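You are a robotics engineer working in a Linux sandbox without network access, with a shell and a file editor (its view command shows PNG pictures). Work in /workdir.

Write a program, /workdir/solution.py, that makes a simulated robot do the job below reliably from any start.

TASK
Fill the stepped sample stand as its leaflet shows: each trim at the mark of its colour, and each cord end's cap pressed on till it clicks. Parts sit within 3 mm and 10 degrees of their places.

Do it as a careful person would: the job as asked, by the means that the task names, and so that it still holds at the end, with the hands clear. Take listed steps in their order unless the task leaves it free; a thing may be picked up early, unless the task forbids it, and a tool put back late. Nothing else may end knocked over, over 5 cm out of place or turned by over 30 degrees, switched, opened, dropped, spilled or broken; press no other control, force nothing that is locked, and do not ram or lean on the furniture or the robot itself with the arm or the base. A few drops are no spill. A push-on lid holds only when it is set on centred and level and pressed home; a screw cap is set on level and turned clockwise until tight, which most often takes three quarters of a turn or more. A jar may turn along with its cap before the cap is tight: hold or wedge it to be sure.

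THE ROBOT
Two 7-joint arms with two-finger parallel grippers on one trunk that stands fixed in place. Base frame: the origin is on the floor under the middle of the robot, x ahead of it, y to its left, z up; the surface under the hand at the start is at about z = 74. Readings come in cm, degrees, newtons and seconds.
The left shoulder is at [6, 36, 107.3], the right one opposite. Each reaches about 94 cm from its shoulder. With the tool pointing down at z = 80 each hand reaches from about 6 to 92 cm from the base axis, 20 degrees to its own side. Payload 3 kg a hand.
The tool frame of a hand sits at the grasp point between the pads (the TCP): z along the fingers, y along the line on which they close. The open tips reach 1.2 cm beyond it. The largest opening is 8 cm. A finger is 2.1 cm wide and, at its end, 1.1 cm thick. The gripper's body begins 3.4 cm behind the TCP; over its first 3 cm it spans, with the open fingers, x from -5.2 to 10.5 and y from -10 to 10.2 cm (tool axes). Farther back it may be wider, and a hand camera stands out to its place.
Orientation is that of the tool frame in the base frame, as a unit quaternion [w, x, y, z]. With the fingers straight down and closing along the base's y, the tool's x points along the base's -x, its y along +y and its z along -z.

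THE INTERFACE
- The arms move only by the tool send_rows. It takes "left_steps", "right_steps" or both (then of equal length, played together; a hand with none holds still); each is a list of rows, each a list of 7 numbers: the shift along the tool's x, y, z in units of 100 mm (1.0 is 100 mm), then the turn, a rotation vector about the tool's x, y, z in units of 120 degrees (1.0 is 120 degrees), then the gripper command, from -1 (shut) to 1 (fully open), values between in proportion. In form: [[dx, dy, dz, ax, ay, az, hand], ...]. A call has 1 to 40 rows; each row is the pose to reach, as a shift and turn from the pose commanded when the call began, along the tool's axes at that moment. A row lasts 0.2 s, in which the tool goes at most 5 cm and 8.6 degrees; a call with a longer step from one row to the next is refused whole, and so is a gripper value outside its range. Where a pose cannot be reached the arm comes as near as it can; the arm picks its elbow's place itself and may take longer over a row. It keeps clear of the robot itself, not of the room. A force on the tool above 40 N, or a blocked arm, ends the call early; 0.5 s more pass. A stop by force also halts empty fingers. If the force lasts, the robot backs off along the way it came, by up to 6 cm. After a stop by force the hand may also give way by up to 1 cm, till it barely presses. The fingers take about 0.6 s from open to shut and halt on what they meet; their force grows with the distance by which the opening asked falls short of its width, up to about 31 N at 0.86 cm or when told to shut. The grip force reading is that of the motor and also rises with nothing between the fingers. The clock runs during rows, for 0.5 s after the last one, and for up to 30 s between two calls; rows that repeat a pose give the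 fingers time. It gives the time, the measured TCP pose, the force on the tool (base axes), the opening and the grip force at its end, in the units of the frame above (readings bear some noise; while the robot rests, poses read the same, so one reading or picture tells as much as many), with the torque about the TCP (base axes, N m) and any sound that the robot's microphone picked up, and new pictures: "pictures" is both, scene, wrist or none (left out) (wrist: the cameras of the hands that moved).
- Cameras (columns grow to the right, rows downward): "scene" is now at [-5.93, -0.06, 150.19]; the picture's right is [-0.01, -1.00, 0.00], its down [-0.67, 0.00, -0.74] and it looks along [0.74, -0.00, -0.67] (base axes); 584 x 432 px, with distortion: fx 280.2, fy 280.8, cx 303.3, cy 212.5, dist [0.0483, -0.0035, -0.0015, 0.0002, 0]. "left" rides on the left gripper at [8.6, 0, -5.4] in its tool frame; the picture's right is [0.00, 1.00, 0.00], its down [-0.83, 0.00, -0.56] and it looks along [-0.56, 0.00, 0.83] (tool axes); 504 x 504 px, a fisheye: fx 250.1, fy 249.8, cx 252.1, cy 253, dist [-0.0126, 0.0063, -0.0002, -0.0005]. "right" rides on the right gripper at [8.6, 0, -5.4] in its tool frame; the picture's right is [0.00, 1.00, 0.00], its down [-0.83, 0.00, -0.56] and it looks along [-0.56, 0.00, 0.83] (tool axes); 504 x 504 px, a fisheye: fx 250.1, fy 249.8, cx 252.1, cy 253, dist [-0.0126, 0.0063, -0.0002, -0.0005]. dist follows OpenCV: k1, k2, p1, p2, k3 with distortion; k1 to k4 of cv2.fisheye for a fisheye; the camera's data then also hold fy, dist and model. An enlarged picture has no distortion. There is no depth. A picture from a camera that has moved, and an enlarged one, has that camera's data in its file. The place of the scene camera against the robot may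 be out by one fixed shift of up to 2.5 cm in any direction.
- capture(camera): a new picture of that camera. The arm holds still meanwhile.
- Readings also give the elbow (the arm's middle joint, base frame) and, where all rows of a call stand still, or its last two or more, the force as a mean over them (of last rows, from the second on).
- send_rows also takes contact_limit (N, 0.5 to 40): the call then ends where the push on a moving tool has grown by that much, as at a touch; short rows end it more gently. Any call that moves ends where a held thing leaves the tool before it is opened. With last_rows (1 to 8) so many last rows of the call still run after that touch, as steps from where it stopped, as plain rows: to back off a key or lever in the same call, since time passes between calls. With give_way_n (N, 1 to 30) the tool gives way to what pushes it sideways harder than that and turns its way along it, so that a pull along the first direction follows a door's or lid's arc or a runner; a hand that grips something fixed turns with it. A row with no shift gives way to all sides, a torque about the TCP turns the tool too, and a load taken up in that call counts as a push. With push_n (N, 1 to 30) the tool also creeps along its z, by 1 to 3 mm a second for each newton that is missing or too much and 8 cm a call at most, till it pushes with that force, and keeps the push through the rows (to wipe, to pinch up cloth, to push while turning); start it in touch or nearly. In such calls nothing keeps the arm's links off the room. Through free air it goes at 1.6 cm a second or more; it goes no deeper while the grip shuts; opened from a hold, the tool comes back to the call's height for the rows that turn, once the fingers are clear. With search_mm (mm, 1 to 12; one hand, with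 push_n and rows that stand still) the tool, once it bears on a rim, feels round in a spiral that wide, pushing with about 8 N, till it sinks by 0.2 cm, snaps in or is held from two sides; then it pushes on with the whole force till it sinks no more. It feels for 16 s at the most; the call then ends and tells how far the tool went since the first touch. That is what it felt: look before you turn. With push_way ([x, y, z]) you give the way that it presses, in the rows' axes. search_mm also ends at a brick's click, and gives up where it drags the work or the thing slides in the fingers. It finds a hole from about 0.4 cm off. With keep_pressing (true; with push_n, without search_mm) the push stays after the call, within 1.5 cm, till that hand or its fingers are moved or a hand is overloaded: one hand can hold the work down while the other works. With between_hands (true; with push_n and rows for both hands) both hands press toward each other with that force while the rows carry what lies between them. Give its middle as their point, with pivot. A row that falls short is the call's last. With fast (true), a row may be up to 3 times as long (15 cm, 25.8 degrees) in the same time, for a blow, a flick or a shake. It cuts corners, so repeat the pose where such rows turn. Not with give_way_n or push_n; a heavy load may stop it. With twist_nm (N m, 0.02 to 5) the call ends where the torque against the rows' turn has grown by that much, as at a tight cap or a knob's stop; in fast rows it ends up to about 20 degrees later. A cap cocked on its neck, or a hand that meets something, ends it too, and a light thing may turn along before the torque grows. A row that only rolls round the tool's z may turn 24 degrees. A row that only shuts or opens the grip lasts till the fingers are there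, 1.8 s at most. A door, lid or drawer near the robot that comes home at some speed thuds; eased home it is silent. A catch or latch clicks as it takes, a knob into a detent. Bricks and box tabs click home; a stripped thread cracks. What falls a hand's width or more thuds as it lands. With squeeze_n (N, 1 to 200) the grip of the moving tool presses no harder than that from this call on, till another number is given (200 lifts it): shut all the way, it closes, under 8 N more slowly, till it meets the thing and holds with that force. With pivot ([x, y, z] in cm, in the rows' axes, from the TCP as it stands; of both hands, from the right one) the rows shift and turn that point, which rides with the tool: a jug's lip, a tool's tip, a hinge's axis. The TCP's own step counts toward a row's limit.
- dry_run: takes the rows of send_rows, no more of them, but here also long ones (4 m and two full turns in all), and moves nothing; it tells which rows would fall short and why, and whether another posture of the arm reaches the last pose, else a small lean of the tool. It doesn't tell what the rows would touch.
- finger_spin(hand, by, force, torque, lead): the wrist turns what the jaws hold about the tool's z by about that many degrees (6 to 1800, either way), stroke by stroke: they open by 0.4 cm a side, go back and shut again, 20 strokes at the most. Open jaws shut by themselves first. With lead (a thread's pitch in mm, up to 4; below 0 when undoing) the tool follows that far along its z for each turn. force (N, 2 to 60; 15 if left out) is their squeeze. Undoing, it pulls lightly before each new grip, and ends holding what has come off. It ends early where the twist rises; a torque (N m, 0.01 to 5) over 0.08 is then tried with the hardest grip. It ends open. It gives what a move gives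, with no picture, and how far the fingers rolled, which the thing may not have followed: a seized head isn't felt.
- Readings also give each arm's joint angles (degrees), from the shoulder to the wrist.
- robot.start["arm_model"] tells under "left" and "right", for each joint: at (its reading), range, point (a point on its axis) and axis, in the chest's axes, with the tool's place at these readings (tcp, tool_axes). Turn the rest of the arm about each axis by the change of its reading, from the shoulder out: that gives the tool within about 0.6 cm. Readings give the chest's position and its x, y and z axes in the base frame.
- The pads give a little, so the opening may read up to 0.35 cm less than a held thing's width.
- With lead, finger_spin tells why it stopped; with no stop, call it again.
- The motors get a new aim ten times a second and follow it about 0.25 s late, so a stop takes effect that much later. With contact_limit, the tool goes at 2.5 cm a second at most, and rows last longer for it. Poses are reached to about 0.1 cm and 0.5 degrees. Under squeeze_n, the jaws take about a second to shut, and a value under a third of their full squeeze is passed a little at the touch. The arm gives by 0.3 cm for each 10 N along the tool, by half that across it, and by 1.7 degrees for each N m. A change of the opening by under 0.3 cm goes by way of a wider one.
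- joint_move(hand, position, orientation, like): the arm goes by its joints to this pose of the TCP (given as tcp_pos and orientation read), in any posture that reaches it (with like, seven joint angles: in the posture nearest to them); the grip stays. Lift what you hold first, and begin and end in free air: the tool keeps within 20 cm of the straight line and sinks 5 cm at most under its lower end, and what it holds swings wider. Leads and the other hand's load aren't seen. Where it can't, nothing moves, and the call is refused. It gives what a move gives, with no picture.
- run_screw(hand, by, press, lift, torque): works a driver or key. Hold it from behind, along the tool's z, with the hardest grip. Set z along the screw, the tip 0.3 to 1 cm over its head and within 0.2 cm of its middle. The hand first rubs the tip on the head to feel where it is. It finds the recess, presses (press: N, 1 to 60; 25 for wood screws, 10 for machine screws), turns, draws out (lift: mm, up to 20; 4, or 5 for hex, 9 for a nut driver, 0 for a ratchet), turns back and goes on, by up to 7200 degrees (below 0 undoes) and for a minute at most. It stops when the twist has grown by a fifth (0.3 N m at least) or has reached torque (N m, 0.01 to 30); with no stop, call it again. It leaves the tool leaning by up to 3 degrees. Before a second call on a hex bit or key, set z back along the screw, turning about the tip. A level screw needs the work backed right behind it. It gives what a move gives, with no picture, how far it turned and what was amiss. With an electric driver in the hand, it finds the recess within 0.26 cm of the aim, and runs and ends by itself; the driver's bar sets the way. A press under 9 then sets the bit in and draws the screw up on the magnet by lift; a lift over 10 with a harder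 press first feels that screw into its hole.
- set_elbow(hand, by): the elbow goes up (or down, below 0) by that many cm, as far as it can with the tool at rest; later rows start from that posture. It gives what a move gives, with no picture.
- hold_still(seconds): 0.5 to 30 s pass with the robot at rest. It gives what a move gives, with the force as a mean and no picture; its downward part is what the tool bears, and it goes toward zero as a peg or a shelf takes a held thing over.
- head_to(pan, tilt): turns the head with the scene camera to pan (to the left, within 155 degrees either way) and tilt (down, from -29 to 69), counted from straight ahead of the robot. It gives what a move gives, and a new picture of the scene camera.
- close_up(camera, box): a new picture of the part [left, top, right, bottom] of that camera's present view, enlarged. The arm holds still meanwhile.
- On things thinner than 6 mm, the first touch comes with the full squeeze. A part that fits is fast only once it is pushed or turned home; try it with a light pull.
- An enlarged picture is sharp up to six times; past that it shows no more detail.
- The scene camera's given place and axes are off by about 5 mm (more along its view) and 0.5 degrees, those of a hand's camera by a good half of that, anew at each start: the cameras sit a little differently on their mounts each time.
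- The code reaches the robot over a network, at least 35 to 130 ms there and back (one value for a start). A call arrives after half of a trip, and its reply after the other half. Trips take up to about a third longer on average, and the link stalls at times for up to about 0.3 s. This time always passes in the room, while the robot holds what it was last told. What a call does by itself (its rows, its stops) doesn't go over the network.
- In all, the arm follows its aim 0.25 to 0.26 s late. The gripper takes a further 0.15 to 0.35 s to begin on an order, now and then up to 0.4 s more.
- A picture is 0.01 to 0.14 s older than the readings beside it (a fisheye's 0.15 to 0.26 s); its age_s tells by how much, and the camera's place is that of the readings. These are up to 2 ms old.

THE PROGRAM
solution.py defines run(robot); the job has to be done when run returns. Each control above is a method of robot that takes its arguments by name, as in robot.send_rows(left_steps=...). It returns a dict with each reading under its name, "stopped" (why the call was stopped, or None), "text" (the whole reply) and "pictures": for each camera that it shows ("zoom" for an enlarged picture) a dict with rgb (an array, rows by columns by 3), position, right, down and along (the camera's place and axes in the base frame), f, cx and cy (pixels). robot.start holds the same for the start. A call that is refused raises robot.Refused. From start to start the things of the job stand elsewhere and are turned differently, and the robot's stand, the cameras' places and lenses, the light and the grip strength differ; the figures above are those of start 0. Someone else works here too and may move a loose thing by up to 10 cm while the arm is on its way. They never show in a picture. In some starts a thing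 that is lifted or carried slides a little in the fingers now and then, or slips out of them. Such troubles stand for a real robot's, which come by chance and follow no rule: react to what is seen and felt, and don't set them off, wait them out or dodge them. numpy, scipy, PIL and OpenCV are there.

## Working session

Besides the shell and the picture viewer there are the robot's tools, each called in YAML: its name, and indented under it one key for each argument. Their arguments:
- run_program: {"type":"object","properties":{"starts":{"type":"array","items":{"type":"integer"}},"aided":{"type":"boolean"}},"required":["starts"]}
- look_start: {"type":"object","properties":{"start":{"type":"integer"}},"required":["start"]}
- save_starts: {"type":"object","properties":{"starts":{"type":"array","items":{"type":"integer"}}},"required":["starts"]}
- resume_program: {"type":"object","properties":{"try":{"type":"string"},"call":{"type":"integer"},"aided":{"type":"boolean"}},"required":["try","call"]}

Start 0 reads:
t: 0.0
left_tcp_pos: [48.59, 25.82, 99.1]
left_orientation: [0.0, 0.0, 1.0, 0.0]
left_ft_force: [0.1, -0.3, -0.3]
left_moment: [-0.02, 0.01, -0.04]
left_finger_gap: 8.0
left_grasp_force: 0.0
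left_joint angles: [7.7, -12.5, 5.8, 145.4, 1.7, 47.1, 12.1]
left_elbow: [6.91, 35.24, 139.88]
right_tcp_pos: [58.49, -16.89, 102.83]
right_orientation: [0.0, 0.0, 1.0, 0.0]
right_ft_force: [0.8, 0.3, 0.9]
right_moment: [0.0, 0.03, -0.03]
right_finger_gap: 8.01
right_grasp_force: 0.1
right_joint angles: [14.9, 4.4, 5.2, 119.7, -0.5, 56.0, 20.3]
right_elbow: [15.93, -32.57, 138.12]
chest position: [-0.0, 0.0, 107.3]
chest axes: [[1.0, 0.0, 0.0], [0.0, 1.0, 0.0], [0.0, 0.0, 1.0]]
head pan, tilt: [-0.3, 42.2]
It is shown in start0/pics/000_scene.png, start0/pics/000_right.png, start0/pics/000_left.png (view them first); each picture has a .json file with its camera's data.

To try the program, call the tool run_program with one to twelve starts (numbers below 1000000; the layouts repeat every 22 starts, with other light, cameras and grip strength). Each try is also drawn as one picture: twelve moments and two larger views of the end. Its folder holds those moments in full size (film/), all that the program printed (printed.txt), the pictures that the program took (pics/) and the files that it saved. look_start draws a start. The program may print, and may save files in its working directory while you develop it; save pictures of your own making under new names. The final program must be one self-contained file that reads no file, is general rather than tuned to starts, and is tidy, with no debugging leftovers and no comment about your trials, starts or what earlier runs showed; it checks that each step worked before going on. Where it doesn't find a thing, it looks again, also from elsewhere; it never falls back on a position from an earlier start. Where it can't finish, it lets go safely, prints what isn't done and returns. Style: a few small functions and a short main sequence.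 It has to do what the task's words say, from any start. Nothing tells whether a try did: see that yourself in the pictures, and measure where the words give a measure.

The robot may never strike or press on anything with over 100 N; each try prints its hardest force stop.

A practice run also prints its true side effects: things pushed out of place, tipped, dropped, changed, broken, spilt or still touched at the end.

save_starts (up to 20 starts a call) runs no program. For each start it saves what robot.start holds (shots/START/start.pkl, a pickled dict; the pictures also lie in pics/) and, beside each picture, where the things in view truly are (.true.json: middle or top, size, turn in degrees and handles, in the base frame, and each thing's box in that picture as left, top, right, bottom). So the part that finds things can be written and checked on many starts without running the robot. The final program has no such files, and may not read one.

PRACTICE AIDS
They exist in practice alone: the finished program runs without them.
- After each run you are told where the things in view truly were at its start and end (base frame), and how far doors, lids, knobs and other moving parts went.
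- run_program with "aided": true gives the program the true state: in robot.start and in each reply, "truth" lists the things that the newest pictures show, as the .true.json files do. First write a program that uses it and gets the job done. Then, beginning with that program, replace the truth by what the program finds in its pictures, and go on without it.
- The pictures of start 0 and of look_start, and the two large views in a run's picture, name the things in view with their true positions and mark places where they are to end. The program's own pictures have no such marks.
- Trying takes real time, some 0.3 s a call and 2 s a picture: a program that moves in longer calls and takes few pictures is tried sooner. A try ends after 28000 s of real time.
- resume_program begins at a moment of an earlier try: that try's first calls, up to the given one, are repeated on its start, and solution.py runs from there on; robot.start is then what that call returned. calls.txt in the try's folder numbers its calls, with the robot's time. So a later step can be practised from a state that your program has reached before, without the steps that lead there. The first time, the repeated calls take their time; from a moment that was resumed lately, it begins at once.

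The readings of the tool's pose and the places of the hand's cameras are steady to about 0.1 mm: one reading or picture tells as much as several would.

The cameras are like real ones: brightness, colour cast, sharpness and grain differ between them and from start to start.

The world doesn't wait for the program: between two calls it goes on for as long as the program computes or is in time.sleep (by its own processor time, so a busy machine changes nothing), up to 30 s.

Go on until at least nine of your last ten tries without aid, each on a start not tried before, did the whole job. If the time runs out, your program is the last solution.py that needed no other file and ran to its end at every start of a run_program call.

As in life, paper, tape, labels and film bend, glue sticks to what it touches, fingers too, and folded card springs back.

```bash
cd /workdir; ls -laR . | head -50; cat start0/pics/*.json; nproc; free -g; python -V
```

```text
.:
total 16
drwxr-xr-x  4 agent agent 4096 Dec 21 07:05 .
drwxr-xr-x 22 root  root  4096 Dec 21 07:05 ..
drwxr-xr-x  2 agent agent 4096 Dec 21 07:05 pics
drwxr-xr-x  3 agent agent 4096 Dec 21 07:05 start0

./pics:
total 8
drwxr-xr-x 2 agent agent 4096 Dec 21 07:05 .
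drwxr-xr-x 4 agent agent 4096 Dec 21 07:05 ..

./start0:
total 12
drwxr-xr-x 3 agent agent 4096 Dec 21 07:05 .
drwxr-xr-x 4 agent agent 4096 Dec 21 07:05 ..
drwxr-xr-x 2 agent agent 4096 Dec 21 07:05 pics

./start0/pics:
total 992
drwxr-xr-x 2 agent agent   4096 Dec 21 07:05 .
drwxr-xr-x 3 agent agent   4096 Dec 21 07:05 ..
-rw-r--r-- 1 agent agent    271 Jan  1  1970 000_left.json
-rw-r--r-- 1 agent agent 333459 Jan  1  1970 000_left.png
-rw-r--r-- 1 agent agent    270 Jan  1  1970 000_right.json
-rw-r--r-- 1 agent agent 338242 Jan  1  1970 000_right.png
-rw-r--r-- 1 agent agent    273 Jan  1  1970 000_scene.json
-rw-r--r-- 1 agent agent 316350 Jan  1  1970 000_scene.png
{"position": [39.93, 25.87, 104.43], "right": [0.0008, 1.0, -0.0005], "down": [0.8271, -0.0004, 0.562], "along": [0.562, -0.0008, -0.8271], "f": 250.1, "cx": 252.1, "cy": 253.0, "fy": 249.8, "dist": [-0.0126, 0.0063, -0.0002, -0.0005], "model": "fisheye", "age_s": 0.194}{"position": [49.96, -16.87, 108.1], "right": [0.0003, 1.0, -0.0003], "down": [0.8269, -0.0, 0.5624], "along": [0.5624, -0.0004, -0.8269], "f": 250.1, "cx": 252.1, "cy": 253.0, "fy": 249.8, "dist": [-0.0126, 0.0063, -0.0002, -0.0005], "model": "fisheye", "age_s": 0.171}{"position": [-5.93, -0.06, 150.19], "right": [-0.0057, -1.0, 0.0], "down": [-0.6717, 0.0038, -0.7408], "along": [0.7408, -0.0042, -0.6717], "f": 280.2, "cx": 303.3, "cy": 212.5, "fy": 280.8, "dist": [0.0483, -0.0035, -0.0015, 0.0002, 0], "model": "radial", "age_s": 0.035}2
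               total        used        free      shared  buff/cache   available
Mem:               3           0           3           0           0           3
Swap:              0           0           0
Python 3.13.15
```

View /workdir/start0/pics/000_scene.png

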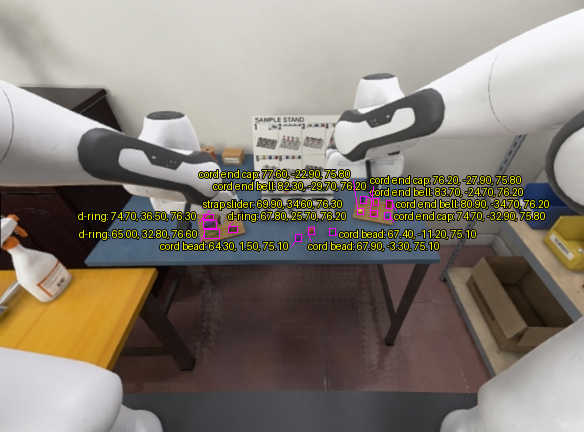

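View /workdir/start0/pics/000_right.png

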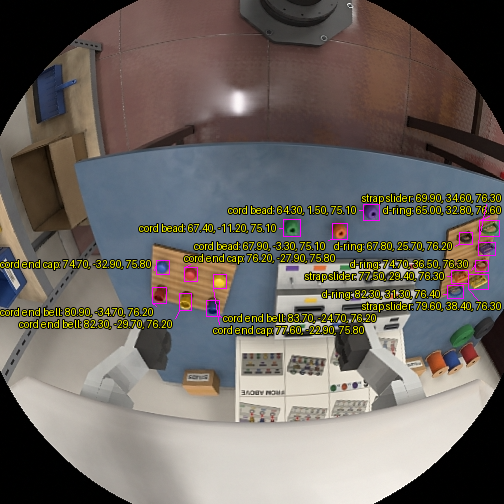

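View /workdir/start0/pics/000_left.png

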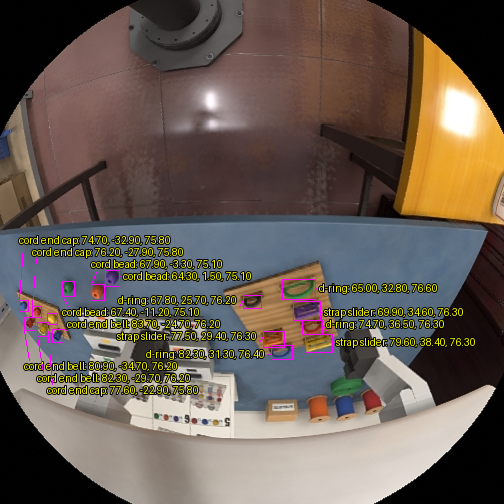

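save_starts:
  starts: [0,1,2,3,4,5,6,7,8,9,10,11,12,13,14,15,16,17,18,19]

```text
shots/0: start.pkl, pics/000_scene.true.json, pics/000_right.true.json, pics/000_left.true.json
shots/1: start.pkl, pics/000_scene.true.json, pics/000_right.true.json, pics/000_left.true.json
shots/2: start.pkl, pics/000_scene.true.json, pics/000_right.true.json, pics/000_left.true.json
shots/3: start.pkl, pics/000_scene.true.json, pics/000_right.true.json, pics/000_left.true.json
shots/4: start.pkl, pics/000_scene.true.json, pics/000_right.true.json, pics/000_left.true.json
shots/5: start.pkl, pics/000_scene.true.json, pics/000_right.true.json, pics/000_left.true.json
shots/6: start.pkl, pics/000_scene.true.json, pics/000_right.true.json, pics/000_left.true.json
shots/7: start.pkl, pics/000_scene.true.json, pics/000_right.true.json, pics/000_left.true.json
shots/8: start.pkl, pics/000_scene.true.json, pics/000_right.true.json, pics/000_left.true.json
shots/9: start.pkl, pics/000_scene.true.json, pics/000_right.true.json, pics/000_left.true.json
shots/10: start.pkl, pics/000_scene.true.json, pics/000_right.true.json, pics/000_left.true.json
shots/11: start.pkl, pics/000_scene.true.json, pics/000_right.true.json, pics/000_left.true.json
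shots/12: start.pkl, pics/000_scene.true.json, pics/000_right.true.json, pics/000_left.true.json
shots/13: start.pkl, pics/000_scene.true.json, pics/000_right.true.json, pics/000_left.true.json
shots/14: start.pkl, pics/000_scene.true.json, pics/000_right.true.json, pics/000_left.true.json
shots/15: start.pkl, pics/000_scene.true.json, pics/000_right.true.json, pics/000_left.true.json
shots/16: start.pkl, pics/000_scene.true.json, pics/000_right.true.json, pics/000_left.true.json
shots/17: start.pkl, pics/000_scene.true.json, pics/000_right.true.json, pics/000_left.true.json
shots/18: start.pkl, pics/000_scene.true.json, pics/000_right.true.json, pics/000_left.true.json
shots/19: start.pkl, pics/000_scene.true.json, pics/000_right.true.json, pics/000_left.true.json
```

```bash
cd /workdir; cat > solution.py <<'E'
import pickle
def run(robot):
    print({k:v for k,v in robot.start.items() if k not in('pictures',)})
    r=robot.close_up(camera="scene", box=[240,105,350,190])
    print(r['text'])
    r=robot.close_up(camera="scene", box=[230,160,360,250])
    r=robot.close_up(camera="right", box=[220,310,420,430])
    r=robot.close_up(camera="right", box=[260,240,430,350])
    r=robot.close_up(camera="right", box=[130,230,250,330])
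    r=robot.close_up(camera="left", box=[215,250,350,370])
    print({k:(v if k!='rgb' else v.shape) for k,v in r['pictures']['zoom'].items()})
E
```

```text
(no output)
```

run_program:
  starts: [0]
  aided: true

```text
start 0: the program ran to its end; ended at 1 s after 6 calls; force stops 0; side effects: none; picture: runs/002_start0/film.png
truly, at the start (base frame, cm): d-ring middle [67.8, 25.7, 76.2], turned -69.0 degrees; d-ring middle [74.7, 36.5, 76.3], turned -69.0 degrees; d-ring middle [82.3, 31.3, 76.4], turned -69.0 degrees; d-ring middle [65.0, 32.8, 76.6], turned -69.0 degrees; strap slider middle [77.5, 29.4, 76.3], turned -69.0 degrees; strap slider middle [69.9, 34.6, 76.3], turned -69.0 degrees; strap slider middle [79.6, 38.4, 76.3], turned -69.0 degrees; cord end bell middle [80.9, -34.7, 76.2], turned -106.0 degrees; cord end bell middle [83.7, -24.7, 76.2], turned -106.0 degrees; cord end bell middle [82.3, -29.7, 76.2], turned -106.0 degrees; cord bead middle [67.4, -11.2, 75.1], turned -85.0 degrees; cord bead middle [67.9, -3.3, 75.1], turned -69.0 degrees; cord bead middle [64.3, 1.5, 75.1], turned -128.0 degrees; cord end cap middle [76.2, -27.9, 75.8], turned -106.0 degrees; cord end cap middle [74.7, -32.9, 75.8], turned -106.0 degrees; cord end cap middle [77.6, -22.9, 75.8], turned -106.0 degrees
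truly, at the end (base frame, cm): d-ring middle [67.8, 25.7, 76.2], turned -69.0 degrees; d-ring middle [74.7, 36.5, 76.3], turned -69.0 degrees; d-ring middle [82.3, 31.3, 76.4], turned -69.0 degrees; d-ring middle [65.0, 32.8, 76.6], turned -69.0 degrees; strap slider middle [77.5, 29.4, 76.3], turned -69.0 degrees; strap slider middle [69.9, 34.6, 76.3], turned -69.0 degrees; strap slider middle [79.6, 38.4, 76.3], turned -69.0 degrees; cord end bell middle [80.9, -34.7, 76.2], turned -106.0 degrees; cord end bell middle [83.7, -24.7, 76.2], turned -106.0 degrees; cord end bell middle [82.3, -29.7, 76.2], turned -106.0 degrees; cord bead middle [67.4, -11.2, 75.1], turned -85.0 degrees; cord bead middle [67.9, -3.3, 75.1], turned -69.0 degrees; cord bead middle [64.3, 1.5, 75.1], turned -128.0 degrees; cord end cap middle [76.2, -27.9, 75.8], turned -106.0 degrees; cord end cap middle [74.7, -32.9, 75.8], turned -106.0 degrees; cord end cap middle [77.6, -22.9, 75.8], turned -106.0 degrees
: [67.4, -11.2, 75.1], 'size': [2.3, 2.3, 2.2], 'yaw': -85.0, 'tilt': 0, 'foot_top_z': [74.0, 76.2]}, {'name': 'cord bead', 'centre': [67.9, -3.3, 75.1], 'size': [2.3, 2.3, 2.2], 'yaw': -69.0, 'tilt': 0, 'foot_top_z': [74.0, 76.2]}, {'name': 'cord bead', 'centre': [64.3, 1.5, 75.1], 'size': [2.3, 2.3, 2.2], 'yaw': -128.0, 'tilt': 0, 'foot_top_z': [74.0, 76.2]}, {'name': 'cord end cap', 'centre': [76.2, -27.9, 75.8], 'size': [2.1, 2.1, 1.8], 'yaw': -106.0, 'tilt': 0, 'foot_top_z': [74.9, 76.7]}, {'name': 'cord end cap', 'centre': [74.7, -32.9, 75.8], 'size': [2.1, 2.1, 1.8], 'yaw': -106.0, 'tilt': 0, 'foot_top_z': [74.9, 76.7]}, {'name': 'cord end cap', 'centre': [77.6, -22.9, 75.8], 'size': [2.1, 2.1, 1.8], 'yaw': -106.0, 'tilt': 0, 'foot_top_z': [74.9, 76.7]}], 'arm_model': {'left':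 {'at': [7.67, -12.5, 5.79, 145.41, 1.71, 47.05, 12.15], 'range': [[-164.0, 164.0], [-99.0, 99.0], [-164.0, 164.0], [6.0, 174.0], [-164.0, 164.0], [-33.0, 179.0], [-209.0, 119.0]], 'point': [[6.0, 36.0, 0.0], [6.0, 36.0, 0.0], [-0.78, 36.91, 30.85], [7.05, 35.02, 32.63], [39.97, 27.68, 12.5], [39.97, 27.68, 12.5], [48.57, 25.82, 1.8]], 'axis': [[0.0, 0.0, -1.0], [0.1335, 0.9911, 0.0], [0.2145, -0.0289, -0.9763], [0.2303, 0.9729, 0.0218], [-0.7155, 0.1541, 0.6814], [0.2106, 0.9776, 0.0], [0.0001, 0.0, 1.0]], 'slides': [False, False, False, False, False, False, False], 'tcp': [48.57, 25.82, -8.2], 'tool_axes': [[-1.0, 0.0001, 0.0001], [0.0001, 1.0, 0.0], [-0.0001, 0.0, -1.0]]}, 'right': {'at': [14.95, 4.35, 5.15, 119.68, -0.47, 55.98, 20.35], 'range': [[-164.0, 164.0], [-99.0, 99.0], [-164.0, 164.0], [6.0, 174.0], [-164.0, 164.0], [-33.0, 179.0], [-209.0, 119.0]], 'point': [[6.0, -36.0, 0.0], [6.0, -36.0, 0.0], [8.32, -35.38, 31.51], [16.04, -32.55, 30.89], [50.24, -19.94, 16.24], [50.24, -19.94, 16.24], [58.49, -16.88, 5.54]], 'axis': [[0.0, 0.0, 1.0], [-0.2579, 0.9662, 0.0], [0.0733, 0.0196, 0.9971], [-0.3434, 0.9392, 0.0068], [0.7772, 0.2882, -0.5594], [-0.3477, 0.9376, 0.0], [0.0001, 0.0001, -1.0]], 'slides': [False, False, False, False, False, False, False], 'tcp': [58.49, -16.88, -4.46], 'tool_axes': [[-1.0, 0.0, -0.0001], [0.0, 1.0, 0.0001], [0.0001, 0.0001, -1.0]]}}}
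5.19 times; it has an f, cx and cy of its own
{'position': array([ 39.92,  25.86, 104.43]), 'right': array([ 1.e-03,  1.e+00, -4.e-04]), 'down': array([ 8.272e-01, -6.000e-04,  5.618e-01]), 'along': array([ 0.5618, -0.0009, -0.8272]), 'f': 822.3, 'cx': 132.9, 'cy': 35.0, 'age_s': 0.178, 'rgb': (504, 504, 3)}
```

```bash
cd /workdir; ls -R runs | head -50; cat runs/002_start0/printed.txt | head -c 6000; echo; cat shots/0/pics/000_scene.true.json; ls shots/0/pics; cat runs/002_start0/calls.txt
```

```text
runs:
002_start0

runs/002_start0:
calls.txt
film
film.png
pics
printed.txt
solution.py

runs/002_start0/film:
00_0s.png
01_0s.png
02_0s.png
03_0s.png
04_0s.png
05_0s.png
06_1s.png
07_1s.png
08_1s.png
09_1s.png
10_1s.png
11_1s.png

runs/002_start0/pics:
000_left.json
000_left.png
000_right.json
000_right.png
000_scene.json
000_scene.png
001_zoom.json
001_zoom.png
002_zoom.json
002_zoom.png
003_zoom.json
003_zoom.png
004_zoom.json
004_zoom.png
005_zoom.json
005_zoom.png
006_zoom.json
006_zoom.png
{'stopped': None, 'text': 't: 0.0\nleft_tcp_pos: [48.59, 25.82, 99.1]\nleft_orientation: [0.0, 0.0, 1.0, 0.0]\nleft_ft_force: [0.1, -0.3, -0.3]\nleft_moment: [-0.02, 0.01, -0.04]\nleft_finger_gap: 8.0\nleft_grasp_force: 0.0\nleft_joint angles: [7.7, -12.5, 5.8, 145.4, 1.7, 47.1, 12.1]\nleft_elbow: [6.91, 35.24, 139.88]\nright_tcp_pos: [58.49, -16.89, 102.83]\nright_orientation: [0.0, 0.0, 1.0, 0.0]\nright_ft_force: [0.8, 0.3, 0.9]\nright_moment: [0.0, 0.03, -0.03]\nright_finger_gap: 8.01\nright_grasp_force: 0.1\nright_joint angles: [14.9, 4.4, 5.2, 119.7, -0.5, 56.0, 20.3]\nright_elbow: [15.93, -32.57, 138.12]\nchest position: [-0.0, 0.0, 107.3]\nchest axes: [[1.0, 0.0, 0.0], [0.0, 1.0, 0.0], [0.0, 0.0, 1.0]]\nhead pan, tilt: [-0.3, 42.2]', 't': 0.0, 'left_tcp_pos': [48.59, 25.82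, 99.1], 'left_orientation': [0.0, 0.0, 1.0, 0.0], 'left_ft_force': [0.1, -0.3, -0.3], 'left_moment': [-0.02, 0.01, -0.04], 'left_finger_gap': 8.0, 'left_grasp_force': 0.0, 'left_joint angles': [7.7, -12.5, 5.8, 145.4, 1.7, 47.1, 12.1], 'left_elbow': [6.91, 35.24, 139.88], 'right_tcp_pos': [58.49, -16.89, 102.83], 'right_orientation': [0.0, 0.0, 1.0, 0.0], 'right_ft_force': [0.8, 0.3, 0.9], 'right_moment': [0.0, 0.03, -0.03], 'right_finger_gap': 8.01, 'right_grasp_force': 0.1, 'right_joint angles': [14.9, 4.4, 5.2, 119.7, -0.5, 56.0, 20.3], 'right_elbow': [15.93, -32.57, 138.12], 'chest position': [-0.0, 0.0, 107.3], 'chest axes': [[1.0, 0.0, 0.0], [0.0, 1.0, 0.0], [0.0, 0.0, 1.0]], 'head pan, tilt': [-0.3, 42.2], 'truth': [{'name': 'd-ring', 'centre': [67.8, 25.7, 76.2], 'size': [3.0, 0.5, 2.6], 'yaw': -69.0, 'tilt': 0, 'foot_top_z': [74.9, 77.4]}, {'name': 'd-ring', 'centre': [74.7, 36.5, 76.3], 'size': [3.5, 0.5, 2.8], 'yaw': -69.0, 'tilt': 0, 'foot_top_z': [74.9, 77.7]}, {'name': 'd-ring', 'centre': [82.3, 31.3, 76.4], 'size': [4.2, 0.5, 3.1], 'yaw': -69.0, 'tilt': 0, 'foot_top_z': [74.9, 78.0]}, {'name': 'd-ring', 'centre': [65.0, 32.8, 76.6], 'size': [5.0, 0.5, 3.4], 'yaw': -69.0, 'tilt': 0, 'foot_top_z': [74.9, 78.3]}, {'name': 'strap slider', 'centre': [77.5, 29.4, 76.3], 'size': [3.5, 0.5, 2.9], 'yaw': -69.0, 'tilt': 0, 'foot_top_z': [74.9, 77.8]}, {'name': 'strap slider', 'centre': [69.9, 34.6, 76.3], 'size': [4.2, 0.5, 2.9], 'yaw': -69.0, 'tilt': 0, 'foot_top_z': [74.9, 77.8]}, {'name': 'strap slider', 'centre': [79.6, 38.4, 76.3], 'size': [5.0, 0.5, 2.9], 'yaw': -69.0, 'tilt': 0, 'foot_top_z': [74.9, 77.8]}, {'name': 'cord end bell', 'centre': [80.9, -34.7, 76.2], 'size': [2.2, 2.2, 2.7], 'yaw': -106.0, 'tilt': 0, 'foot_top_z': [74.9, 77.6]}, {'name': 'cord end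 bell', 'centre': [83.7, -24.7, 76.2], 'size': [2.2, 2.2, 2.7], 'yaw': -106.0, 'tilt': 0, 'foot_top_z': [74.9, 77.6]}, {'name': 'cord end bell', 'centre': [82.3, -29.7, 76.2], 'size': [2.2, 2.2, 2.7], 'yaw': -106.0, 'tilt': 0, 'foot_top_z': [74.9, 77.6]}, {'name': 'cord bead', 'centre': [67.4, -11.2, 75.1], 'size': [2.3, 2.3, 2.2], 'yaw': -85.0, 'tilt': 0, 'foot_top_z': [74.0, 76.2]}, {'name': 'cord bead', 'centre': [67.9, -3.3, 75.1], 'size': [2.3, 2.3, 2.2], 'yaw': -69.0, 'tilt': 0, 'foot_top_z': [74.0, 76.2]}, {'name': 'cord bead', 'centre': [64.3, 1.5, 75.1], 'size': [2.3, 2.3, 2.2], 'yaw': -128.0, 'tilt': 0, 'foot_top_z': [74.0, 76.2]}, {'name': 'cord end cap', 'centre': [76.2, -27.9, 75.8], 'size': [2.1, 2.1, 1.8], 'yaw': -106.0, 'tilt': 0, 'foot_top_z': [74.9, 76.7]}, {'name': 'cord end cap', 'centre': [74.7, -32.9, 75.8], 'size': [2.1, 2.1, 1.8], 'yaw': -106.0, 'tilt': 0, 'foot_top_z': [74.9, 76.7]}, {'name': 'cord end cap', 'centre': [77.6, -22.9, 75.8], 'size': [2.1, 2.1, 1.8], 'yaw': -106.0, 'tilt': 0, 'foot_top_z': [74.9, 76.7]}], 'arm_model': {'left': {'at': [7.67, -12.5, 5.79, 145.41, 1.71, 47.05, 12.15], 'range': [[-164.0, 164.0], [-99.0, 99.0], [-164.0, 164.0], [6.0, 174.0], [-164.0, 164.0], [-33.0, 179.0], [-209.0, 119.0]], 'point': [[6.0, 36.0, 0.0], [6.0, 36.0, 0.0], [-0.78, 36.91, 30.85], [7.05, 35.02, 32.63], [39.97, 27.68, 12.5], [39.97, 27.68, 12.5], [48.57, 25.82, 1.8]], 'axis': [[0.0, 0.0, -1.0], [0.1335, 0.9911, 0.0], [0.2145, -0.0289, -0.9763], [0.2303, 0.9729, 0.0218], [-0.7155, 0.1541, 0.6814], [0.2106, 0.9776, 0.0], [0.0001, 0.0, 1.0]], 'slides': [False, False, False, False, False, False, False], 'tcp': [48.57, 25.82, -8.2], 'tool_axes': [[-1.0, 0.0001, 0.0001], [0.0001, 1.0, 0.0], [-0.0001, 0.0, -1.0]]}, 'right': {'at': [14.95, 4.35, 5.15,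 119.68, -0.47, 55.98, 20.35], 'range': [[-164.0, 164.0], [-99.0, 99.0], [-164.0, 164.0], [6.0, 174.0], [-164.0, 164.0], [-33.0, 179.0], [-209.0, 119.0]], 'point': [[6.0, -36.0, 0.0], [6.0, -36.0, 0.0], [8.32, -35.38, 31.51], [16.04, -32.55, 30.89], [50.24, -19.94, 16.24], [50.24, -19.94, 16.24], [58.49, -16.88, 5.54]], 'axis': [[0.0, 0.0, 1.0], [-0.2579, 0.9662, 0.0], [0.0733, 0.0196, 0.9971], [-0.3434, 0.9392, 0.0068], [0.7772, 0.2882, -0.5594], [-0.3477, 0.9376, 0.0], [0.0001, 0.0001, -1.0]], 'slides': [False, False, False, False, False, False, False], 'tcp': [58.49, -16.88, -4.46], 'tool_axes': [[-1.0, 0.0, -0.0001], [0.0, 1.0, 0.0001], [0.0001, 0.0001, -1.0]]}}}
5.19 times; it has an f, cx and cy of its own
{'position': array([ 39.92,  25.86, 104.43]), 'right': array([ 1.e-03,  1.e+00, -4.e-04]), 'down': array([ 8.272e-01, -6.000e-04,  5.618e-01]), 'along': array([ 0.5618, -0.0009, -0.8272]), 'f': 822.3, 'cx': 132.9, 'cy': 35.0, 'age_s': 0.178, 'rgb': (504, 504, 3)}

{"time_s": 0.0, "things": [{"name": "d-ring", "centre": [67.8, 25.7, 76.2], "size": [3.0, 0.5, 2.6], "yaw": -69.0, "tilt": 0, "foot_top_z": [74.9, 77.4], "box": [228, 226, 237, 232]}, {"name": "d-ring", "centre": [74.7, 36.5, 76.3], "size": [3.5, 0.5, 2.8], "yaw": -69.0, "tilt": 0, "foot_top_z": [74.9, 77.7], "box": [203, 214, 213, 219]}, {"name": "d-ring", "centre": [82.3, 31.3, 76.4], "size": [4.2, 0.5, 3.1], "yaw": -69.0, "tilt": 0, "foot_top_z": [74.9, 78.0]}, {"name": "d-ring", "centre": [65.0, 32.8, 76.6], "size": [5.0, 0.5, 3.4], "yaw": -69.0, "tilt": 0, "foot_top_z": [74.9, 78.3], "box": [204, 229, 219, 238]}, {"name": "strap slider", "centre": [77.5, 29.4, 76.3], "size": [3.5, 0.5, 2.9], "yaw": -69.0, "tilt": 0, "foot_top_z": [74.9, 77.8]}, {"name": "strap slider", "centre": [69.9, 34.6, 76.3],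 "size": [4.2, 0.5, 2.9], "yaw": -69.0, "tilt": 0, "foot_top_z": [74.9, 77.8], "box": [203, 220, 216, 228]}, {"name": "strap slider", "centre": [79.6, 38.4, 76.3], "size": [5.0, 0.5, 2.9], "yaw": -69.0, "tilt": 0, "foot_top_z": [74.9, 77.8]}, {"name": "cord end bell", "centre": [80.9, -34.7, 76.2], "size": [2.2, 2.2, 2.7], "yaw": -106.0, "tilt": 0, "foot_top_z": [74.9, 77.6], "box": [386, 200, 392, 208]}, {"name": "cord end bell", "centre": [83.7, -24.7, 76.2], "size": [2.2, 2.2, 2.7], "yaw": -106.0, "tilt": 0, "foot_top_z": [74.9, 77.6], "box": [360, 196, 366, 203]}, {"name": "cord end bell", "centre": [82.3, -29.7, 76.2], "size": [2.2, 2.2, 2.7], "yaw": -106.0, "tilt": 0, "foot_top_z": [74.9, 77.6], "box": [373, 198, 378, 205]}, {"name": "cord bead", "centre": [67.4, -11.2, 75.1], "size": [2.3, 2.3, 2.2], "yaw": -85.0, "tilt": 0, "foot_top_z": [74.0, 76.2], "box": [329, 228, 335, 235]}, {"name": "cord bead", "centre": [67.9, -3.3, 75.1], "size": [2.3, 2.3, 2.2], "yaw": -69.0, "tilt": 0, "foot_top_z": [74.0, 76.2], "box": [308, 227, 314, 234]}, {"name": "cord bead", "centre": [64.3, 1.5, 75.1], "size": [2.3, 2.3, 2.2], "yaw": -128.0, "tilt": 0, "foot_top_z": [74.0, 76.2], "box": [295, 234, 301, 241]}, {"name": "cord end cap", "centre": [76.2, -27.9, 75.8], "size": [2.1, 2.1, 1.8], "yaw": -106.0, "tilt": 0, "foot_top_z": [74.9, 76.7], "box": [370, 210, 377, 216]}, {"name": "cord end cap", "centre": [74.7, -32.9, 75.8], "size": [2.1, 2.1, 1.8], "yaw": -106.0, "tilt": 0, "foot_top_z": [74.9, 76.7], "box": [384, 212, 390, 219]}, {"name": "cord end cap", "centre": [77.6, -22.9, 75.8], "size": [2.1, 2.1, 1.8], "yaw": -106.0, "tilt": 0, "foot_top_z": [74.9, 76.7], "box": [357, 208, 363, 214]}]}000_left.json
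000_left.png
000_left.true.json
000_right.json
000_right.png
000_right.true.json
000_scene.json
000_scene.png
000_scene.true.json
1 0.1 s close_up
2 0.2 s close_up
3 0.3 s close_up
4 0.4 s close_up
5 0.5 s close_up
6 0.6 s close_up
```

View /workdir/runs/002_start0/pics/001_zoom.png

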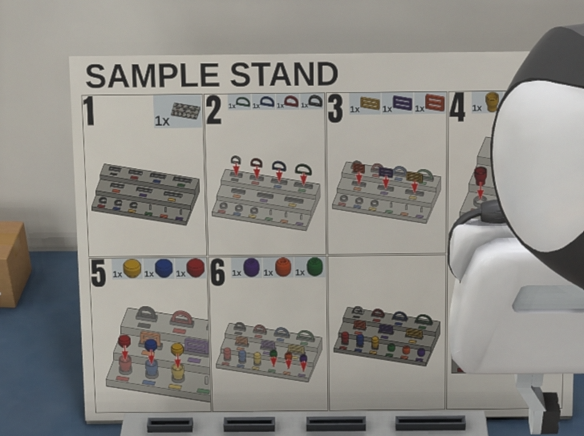

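View /workdir/runs/002_start0/pics/003_zoom.png

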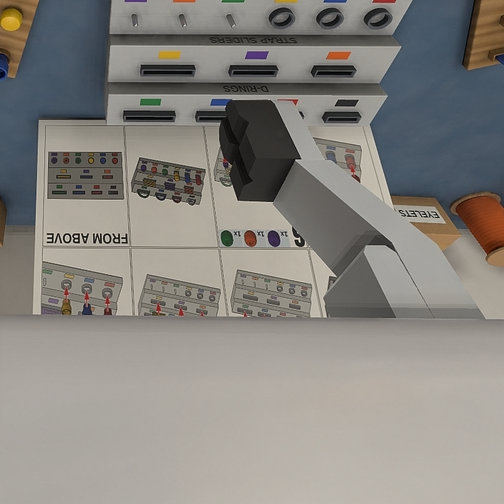

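View /workdir/runs/002_start0/pics/004_zoom.png

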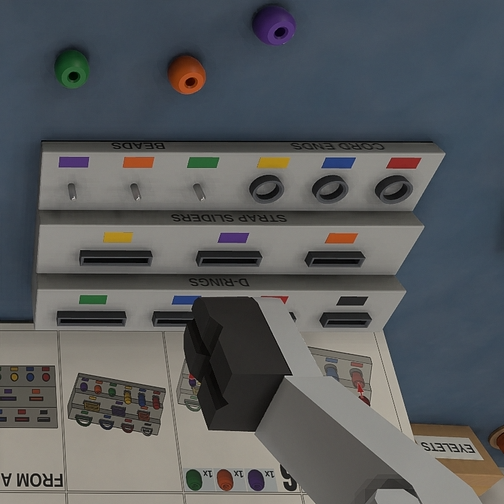

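View /workdir/runs/002_start0/film.png

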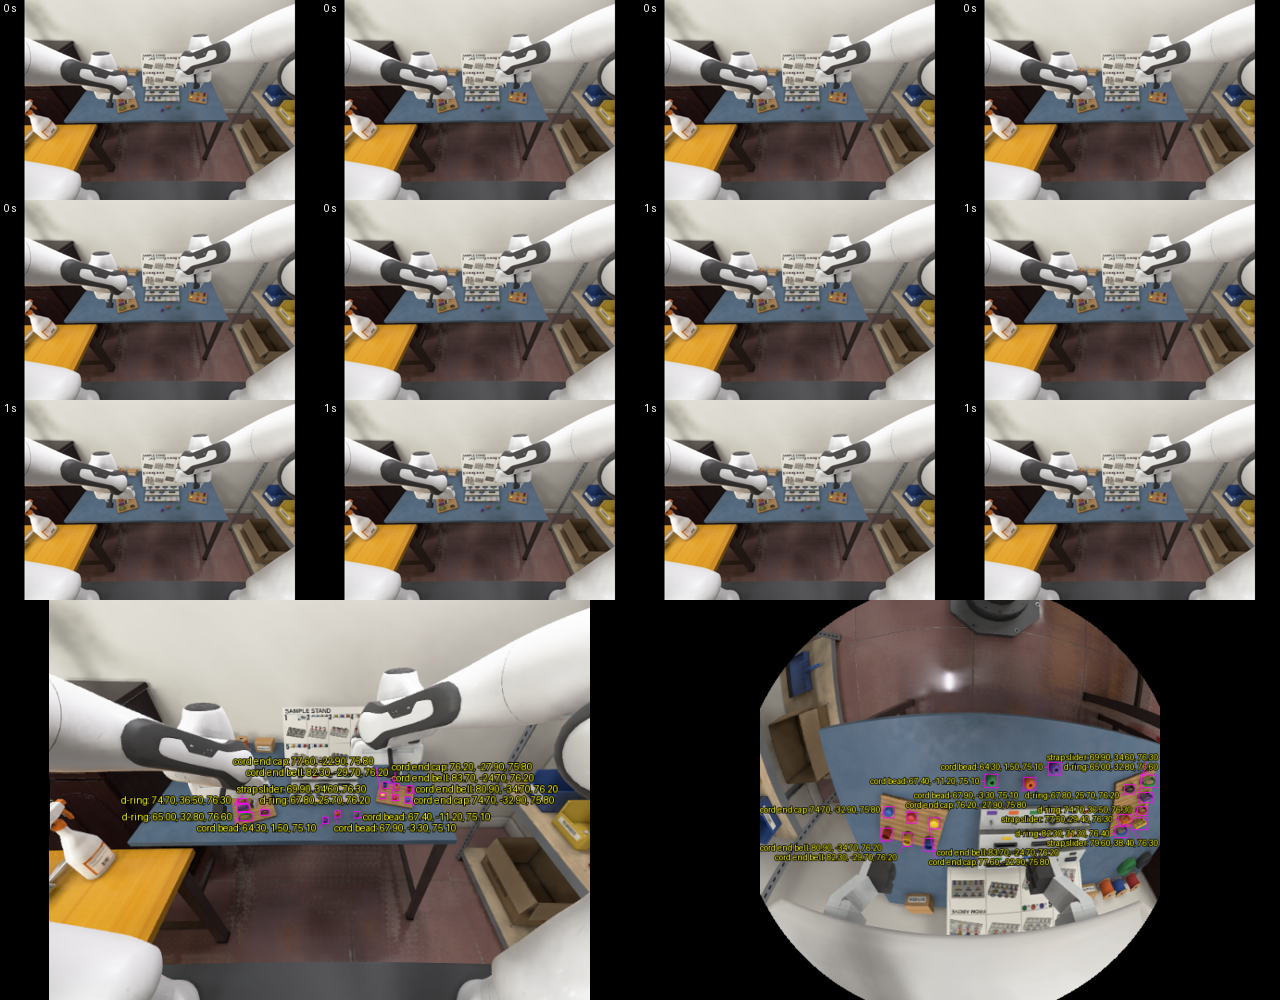

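View /workdir/runs/002_start0/pics/005_zoom.png

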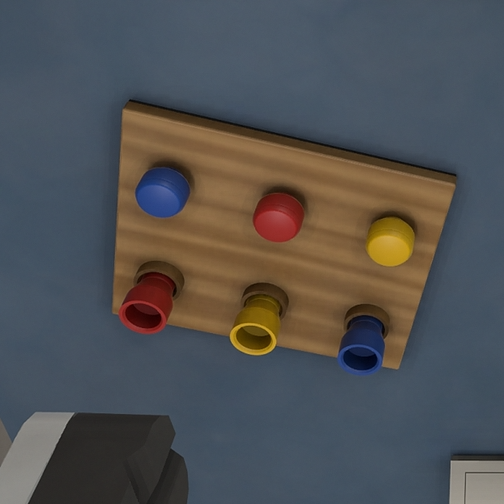

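View /workdir/runs/002_start0/pics/006_zoom.png

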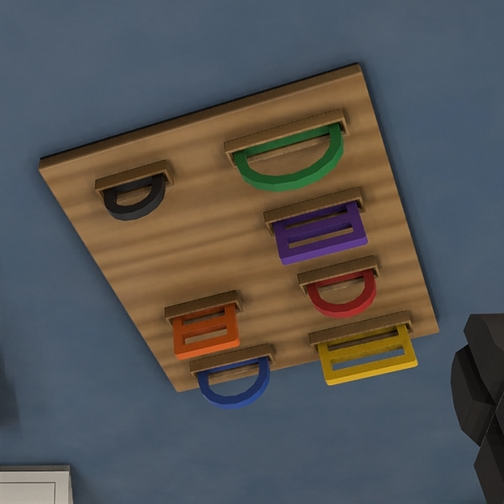

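```bash
cd /workdir; cat > /tmp/a.py <<'E'
import pickle, json, numpy as np, cv2
ims=[]
for s in range(20):
    d=pickle.load(open(f'shots/{s}/start.pkl','rb'))
    im=d['pictures']['scene']['rgb']
    im=cv2.resize(im[90:290,150:450],None,fx=1.3,fy=1.3,interpolation=cv2.INTER_CUBIC)
    cv2.putText(im,str(s),(5,20),0,0.7,(255,0,0),2)
    ims.append(im)
    things={}
    for c in('scene','left','right'):
        for t in json.load(open(f'shots/{s}/pics/000_{c}.true.json'))['things']:
            things[(t['name'],tuple(t['centre']))]=t
    print(s,d['left_tcp_pos'],d['right_tcp_pos'],d['chest position'],d['head pan, tilt'],len(things), d['left_orientation'])
    if s<6:
      for k in sorted(things): 
        t=things[k]; print('   ',t['name'],t['centre'],t['size'],t['yaw'],t['foot_top_z'])
g=np.vstack([np.hstack(ims[i*4:i*4+4]) for i in range(5)])
cv2.imwrite('/tmp/g.png',g[...,::-1])
E
python /tmp/a.py
```

```text
0 [48.59, 25.82, 99.1] [58.49, -16.89, 102.83] [-0.0, 0.0, 107.3] [-0.3, 42.2] 16 [0.0, 0.0, 1.0, 0.0]
    cord bead [64.3, 1.5, 75.1] [2.3, 2.3, 2.2] -128.0 [74.0, 76.2]
    cord bead [67.4, -11.2, 75.1] [2.3, 2.3, 2.2] -85.0 [74.0, 76.2]
    cord bead [67.9, -3.3, 75.1] [2.3, 2.3, 2.2] -69.0 [74.0, 76.2]
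    cord end bell [80.9, -34.7, 76.2] [2.2, 2.2, 2.7] -106.0 [74.9, 77.6]
    cord end bell [82.3, -29.7, 76.2] [2.2, 2.2, 2.7] -106.0 [74.9, 77.6]
    cord end bell [83.7, -24.7, 76.2] [2.2, 2.2, 2.7] -106.0 [74.9, 77.6]
    cord end cap [74.7, -32.9, 75.8] [2.1, 2.1, 1.8] -106.0 [74.9, 76.7]
    cord end cap [76.2, -27.9, 75.8] [2.1, 2.1, 1.8] -106.0 [74.9, 76.7]
    cord end cap [77.6, -22.9, 75.8] [2.1, 2.1, 1.8] -106.0 [74.9, 76.7]
    d-ring [65.0, 32.8, 76.6] [5.0, 0.5, 3.4] -69.0 [74.9, 78.3]
    d-ring [67.8, 25.7, 76.2] [3.0, 0.5, 2.6] -69.0 [74.9, 77.4]
    d-ring [74.7, 36.5, 76.3] [3.5, 0.5, 2.8] -69.0 [74.9, 77.7]
    d-ring [82.3, 31.3, 76.4] [4.2, 0.5, 3.1] -69.0 [74.9, 78.0]
    strap slider [69.9, 34.6, 76.3] [4.2, 0.5, 2.9] -69.0 [74.9, 77.8]
    strap slider [77.5, 29.4, 76.3] [3.5, 0.5, 2.9] -69.0 [74.9, 77.8]
    strap slider [79.6, 38.4, 76.3] [5.0, 0.5, 2.9] -69.0 [74.9, 77.8]
1 [50.59, 34.5, 102.75] [59.77, -14.25, 102.64] [0.01, -0.01, 107.31] [1.0, 42.5] 16 [0.0, 0.0, 1.0, 0.0]
    cord bead [62.3, 5.5, 75.1] [2.3, 2.3, 2.2] -104.0 [74.0, 76.2]
    cord bead [65.0, 12.2, 75.1] [2.3, 2.3, 2.2] -71.0 [74.0, 76.2]
    cord bead [66.9, -4.5, 75.1] [2.3, 2.3, 2.2] -93.0 [74.0, 76.2]
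    cord end bell [76.3, -21.2, 76.2] [2.2, 2.2, 2.7] -83.0 [74.9, 77.6]
    cord end bell [76.9, -26.4, 76.2] [2.2, 2.2, 2.7] -83.0 [74.9, 77.6]
    cord end bell [77.6, -31.5, 76.2] [2.2, 2.2, 2.7] -83.0 [74.9, 77.6]
    cord end cap [69.9, -22.0, 75.8] [2.1, 2.1, 1.8] -83.0 [74.9, 76.7]
    cord end cap [70.6, -27.2, 75.8] [2.1, 2.1, 1.8] -83.0 [74.9, 76.7]
    cord end cap [71.2, -32.3, 75.8] [2.1, 2.1, 1.8] -83.0 [74.9, 76.7]
    d-ring [67.9, 31.9, 76.2] [3.0, 0.5, 2.6] -103.0 [74.9, 77.4]
    d-ring [69.7, 39.3, 76.6] [5.0, 0.5, 3.4] -103.0 [74.9, 78.3]
    d-ring [79.8, 36.9, 76.3] [3.5, 0.5, 2.8] -103.0 [74.9, 77.7]
    d-ring [83.1, 28.3, 76.4] [4.2, 0.5, 3.1] -103.0 [74.9, 78.0]
    strap slider [74.8, 38.1, 76.3] [4.2, 0.5, 2.9] -103.0 [74.9, 77.8]
    strap slider [78.1, 29.5, 76.3] [3.5, 0.5, 2.9] -103.0 [74.9, 77.8]
    strap slider [84.9, 35.7, 76.3] [5.0, 0.5, 2.9] -103.0 [74.9, 77.8]
2 [46.83, 24.8, 101.15] [65.94, -22.49, 109.8] [-0.02, 0.01, 107.31] [-0.8, 42.4] 16 [0.0, 0.0, 1.0, 0.0]
    cord bead [62.2, -4.5, 75.1] [2.3, 2.3, 2.2] -110.0 [74.0, 76.2]
    cord bead [65.0, 7.1, 75.1] [2.3, 2.3, 2.2] -126.0 [74.0, 76.2]
    cord bead [65.4, 14.0, 75.1] [2.3, 2.3, 2.2] -68.0 [74.0, 76.2]
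    cord end bell [71.2, -30.5, 76.2] [2.2, 2.2, 2.7] -108.0 [74.9, 77.6]
    cord end bell [72.8, -25.6, 76.2] [2.2, 2.2, 2.7] -108.0 [74.9, 77.6]
    cord end bell [74.4, -20.6, 76.2] [2.2, 2.2, 2.7] -108.0 [74.9, 77.6]
    cord end cap [65.1, -28.6, 75.8] [2.1, 2.1, 1.8] -108.0 [74.9, 76.7]
    cord end cap [66.7, -23.6, 75.8] [2.1, 2.1, 1.8] -108.0 [74.9, 76.7]
    cord end cap [68.3, -18.7, 75.8] [2.1, 2.1, 1.8] -108.0 [74.9, 76.7]
    d-ring [59.9, 32.1, 76.6] [5.0, 0.5, 3.4] -87.0 [74.9, 78.3]
    d-ring [60.3, 24.5, 76.2] [3.0, 0.5, 2.6] -87.0 [74.9, 77.4]
    d-ring [70.3, 32.6, 76.3] [3.5, 0.5, 2.8] -87.0 [74.9, 77.7]
    d-ring [75.8, 25.3, 76.4] [4.2, 0.5, 3.1] -87.0 [74.9, 78.0]
    strap slider [65.1, 32.4, 76.3] [4.2, 0.5, 2.9] -87.0 [74.9, 77.8]
    strap slider [70.6, 25.0, 76.3] [3.5, 0.5, 2.9] -87.0 [74.9, 77.8]
    strap slider [75.5, 32.9, 76.3] [5.0, 0.5, 2.9] -87.0 [74.9, 77.8]
3 [56.69, 32.05, 102.54] [62.04, -22.69, 105.45] [0.01, 0.01, 107.31] [4.8, 42.6] 16 [0.0, 0.0, 1.0, 0.0]
    cord bead [65.4, -5.3, 75.1] [2.3, 2.3, 2.2] -78.0 [74.0, 76.2]
    cord bead [66.1, -0.7, 75.1] [2.3, 2.3, 2.2] -65.0 [74.0, 76.2]
    cord bead [67.3, 15.7, 75.1] [2.3, 2.3, 2.2] -115.0 [74.0, 76.2]
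    cord end bell [82.2, -36.1, 76.2] [2.2, 2.2, 2.7] -113.0 [74.9, 77.6]
    cord end bell [84.3, -31.3, 76.2] [2.2, 2.2, 2.7] -113.0 [74.9, 77.6]
    cord end bell [86.3, -26.5, 76.2] [2.2, 2.2, 2.7] -113.0 [74.9, 77.6]
    cord end cap [76.3, -33.6, 75.8] [2.1, 2.1, 1.8] -113.0 [74.9, 76.7]
    cord end cap [78.4, -28.8, 75.8] [2.1, 2.1, 1.8] -113.0 [74.9, 76.7]
    cord end cap [80.4, -24.0, 75.8] [2.1, 2.1, 1.8] -113.0 [74.9, 76.7]
    d-ring [69.3, 34.7, 76.2] [3.0, 0.5, 2.6] -120.0 [74.9, 77.4]
    d-ring [73.1, 41.3, 76.6] [5.0, 0.5, 3.4] -120.0 [74.9, 78.3]
    d-ring [82.1, 36.0, 76.3] [3.5, 0.5, 2.8] -120.0 [74.9, 77.7]
    d-ring [82.7, 26.9, 76.4] [4.2, 0.5, 3.1] -120.0 [74.9, 78.0]
    strap slider [77.6, 38.7, 76.3] [4.2, 0.5, 2.9] -120.0 [74.9, 77.8]
    strap slider [78.2, 29.5, 76.3] [3.5, 0.5, 2.9] -120.0 [74.9, 77.8]
    strap slider [86.6, 33.4, 76.3] [5.0, 0.5, 2.9] -120.0 [74.9, 77.8]
4 [48.26, 30.88, 99.82] [58.41, -22.08, 102.04] [-0.01, -0.01, 107.31] [1.1, 42.0] 16 [0.0, 0.0, 1.0, 0.0]
    cord bead [69.2, -4.5, 75.1] [2.3, 2.3, 2.2] -65.0 [74.0, 76.2]
    cord bead [69.7, 12.5, 75.1] [2.3, 2.3, 2.2] -98.0 [74.0, 76.2]
    cord bead [70.5, -10.3, 75.1] [2.3, 2.3, 2.2] -116.0 [74.0, 76.2]
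    cord end bell [76.8, -17.4, 76.2] [2.2, 2.2, 2.7] -89.0 [74.9, 77.6]
    cord end bell [76.9, -22.6, 76.2] [2.2, 2.2, 2.7] -89.0 [74.9, 77.6]
    cord end bell [77.0, -27.8, 76.2] [2.2, 2.2, 2.7] -89.0 [74.9, 77.6]
    cord end cap [70.4, -17.5, 75.8] [2.1, 2.1, 1.8] -89.0 [74.9, 76.7]
    cord end cap [70.5, -22.7, 75.8] [2.1, 2.1, 1.8] -89.0 [74.9, 76.7]
    cord end cap [70.6, -27.9, 75.8] [2.1, 2.1, 1.8] -89.0 [74.9, 76.7]
    d-ring [64.7, 32.8, 76.2] [3.0, 0.5, 2.6] -120.0 [74.9, 77.4]
    d-ring [68.5, 39.4, 76.6] [5.0, 0.5, 3.4] -120.0 [74.9, 78.3]
    d-ring [77.5, 34.2, 76.3] [3.5, 0.5, 2.8] -120.0 [74.9, 77.7]
    d-ring [78.2, 25.0, 76.4] [4.2, 0.5, 3.1] -120.0 [74.9, 78.0]
    strap slider [73.0, 36.8, 76.3] [4.2, 0.5, 2.9] -120.0 [74.9, 77.8]
    strap slider [73.7, 27.6, 76.3] [3.5, 0.5, 2.9] -120.0 [74.9, 77.8]
    strap slider [82.0, 31.6, 76.3] [5.0, 0.5, 2.9] -120.0 [74.9, 77.8]
5 [52.53, 36.79, 103.61] [53.04, -18.77, 109.46] [-0.02, 0.01, 107.3] [1.0, 41.6] 16 [0.0, 0.0, 1.0, 0.0]
    cord bead [69.5, 3.4, 75.1] [2.3, 2.3, 2.2] -53.0 [74.0, 76.2]
    cord bead [70.3, 15.0, 75.1] [2.3, 2.3, 2.2] -64.0 [74.0, 76.2]
    cord bead [70.6, -6.4, 75.1] [2.3, 2.3, 2.2] -76.0 [74.0, 76.2]
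    cord end bell [69.3, -17.7, 76.2] [2.2, 2.2, 2.7] -77.0 [74.9, 77.6]
    cord end bell [70.4, -22.7, 76.2] [2.2, 2.2, 2.7] -77.0 [74.9, 77.6]
    cord end bell [71.6, -27.8, 76.2] [2.2, 2.2, 2.7] -77.0 [74.9, 77.6]
    cord end cap [63.0, -19.1, 75.8] [2.1, 2.1, 1.8] -77.0 [74.9, 76.7]
    cord end cap [64.2, -24.2, 75.8] [2.1, 2.1, 1.8] -77.0 [74.9, 76.7]
    cord end cap [65.4, -29.2, 75.8] [2.1, 2.1, 1.8] -77.0 [74.9, 76.7]
    d-ring [69.6, 28.2, 76.2] [3.0, 0.5, 2.6] -107.0 [74.9, 77.4]
    d-ring [71.7, 35.5, 76.6] [5.0, 0.5, 3.4] -107.0 [74.9, 78.3]
    d-ring [81.7, 32.5, 76.3] [3.5, 0.5, 2.8] -107.0 [74.9, 77.7]
    d-ring [84.5, 23.8, 76.4] [4.2, 0.5, 3.1] -107.0 [74.9, 78.0]
    strap slider [76.7, 34.0, 76.3] [4.2, 0.5, 2.9] -107.0 [74.9, 77.8]
    strap slider [79.6, 25.3, 76.3] [3.5, 0.5, 2.9] -107.0 [74.9, 77.8]
    strap slider [86.7, 31.1, 76.3] [5.0, 0.5, 2.9] -107.0 [74.9, 77.8]
6 [47.72, 22.57, 103.16] [60.54, -20.39, 102.71] [0.0, -0.0, 107.32] [1.6, 42.1] 16 [0.0, 0.0, 1.0, 0.0]
7 [56.38, 29.75, 105.32] [48.72, -69.16, 100.16] [0.0, 0.01, 107.3] [2.3, 41.1] 16 [0.0, 0.0, 1.0, 0.0]
8 [48.98, 29.43, 107.38] [56.0, -14.12, 105.42] [0.0, 0.01, 107.29] [-1.2, 41.9] 16 [0.0, 0.001, 1.0, 0.0]
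9 [56.17, 33.55, 99.82] [52.55, -20.72, 103.68] [0.01, -0.0, 107.3] [4.3, 41.2] 16 [0.0, 0.0, 1.0, 0.0]
10 [54.52, 25.35, 109.78] [49.28, -68.43, 100.0] [0.0, 0.0, 107.3] [-0.3, 41.2] 16 [0.0, 0.0, 1.0, 0.0]
11 [48.46, 22.4, 106.28] [49.56, -14.66, 106.45] [0.0, -0.0, 107.29] [-2.2, 42.8] 16 [0.0, 0.0, 1.0, 0.0]
12 [45.01, 29.96, 102.64] [64.94, -20.49, 109.17] [-0.01, 0.0, 107.3] [-0.4, 41.9] 16 [0.0, 0.0, 1.0, 0.0]
13 [33.2, 67.98, 99.16] [61.33, -12.5, 102.99] [-0.02, -0.01, 107.29] [2.3, 42.4] 16 [0.0, 0.0, 1.0, 0.0]
14 [54.65, 35.31, 101.33] [67.15, -16.9, 102.37] [0.0, -0.01, 107.3] [4.2, 42.0] 16 [0.0, 0.0, 1.0, 0.0]
15 [49.32, 28.74, 108.14] [54.64, -12.11, 104.04] [-0.0, 0.01, 107.3] [-1.5, 44.1] 16 [0.0, 0.0, 1.0, 0.0]
16 [55.25, 37.1, 105.42] [66.81, -15.84, 105.13] [-0.01, 0.02, 107.29] [-0.6, 42.4] 16 [0.0, 0.0, 1.0, 0.0]
17 [54.38, 25.49, 104.58] [56.66, -11.26, 103.7] [0.02, -0.0, 107.28] [4.7, 42.2] 16 [0.0, 0.0, 1.0, 0.0]
18 [56.42, 33.92, 100.6] [64.09, -14.71, 105.81] [0.01, 0.0, 107.3] [0.9, 41.3] 16 [0.0, 0.0, 1.0, 0.0]
19 [57.45, 30.2, 103.8] [53.73, -17.69, 105.05] [-0.0, -0.0, 107.31] [1.0, 41.7] 16 [0.0, 0.0, 1.0, 0.0]
```

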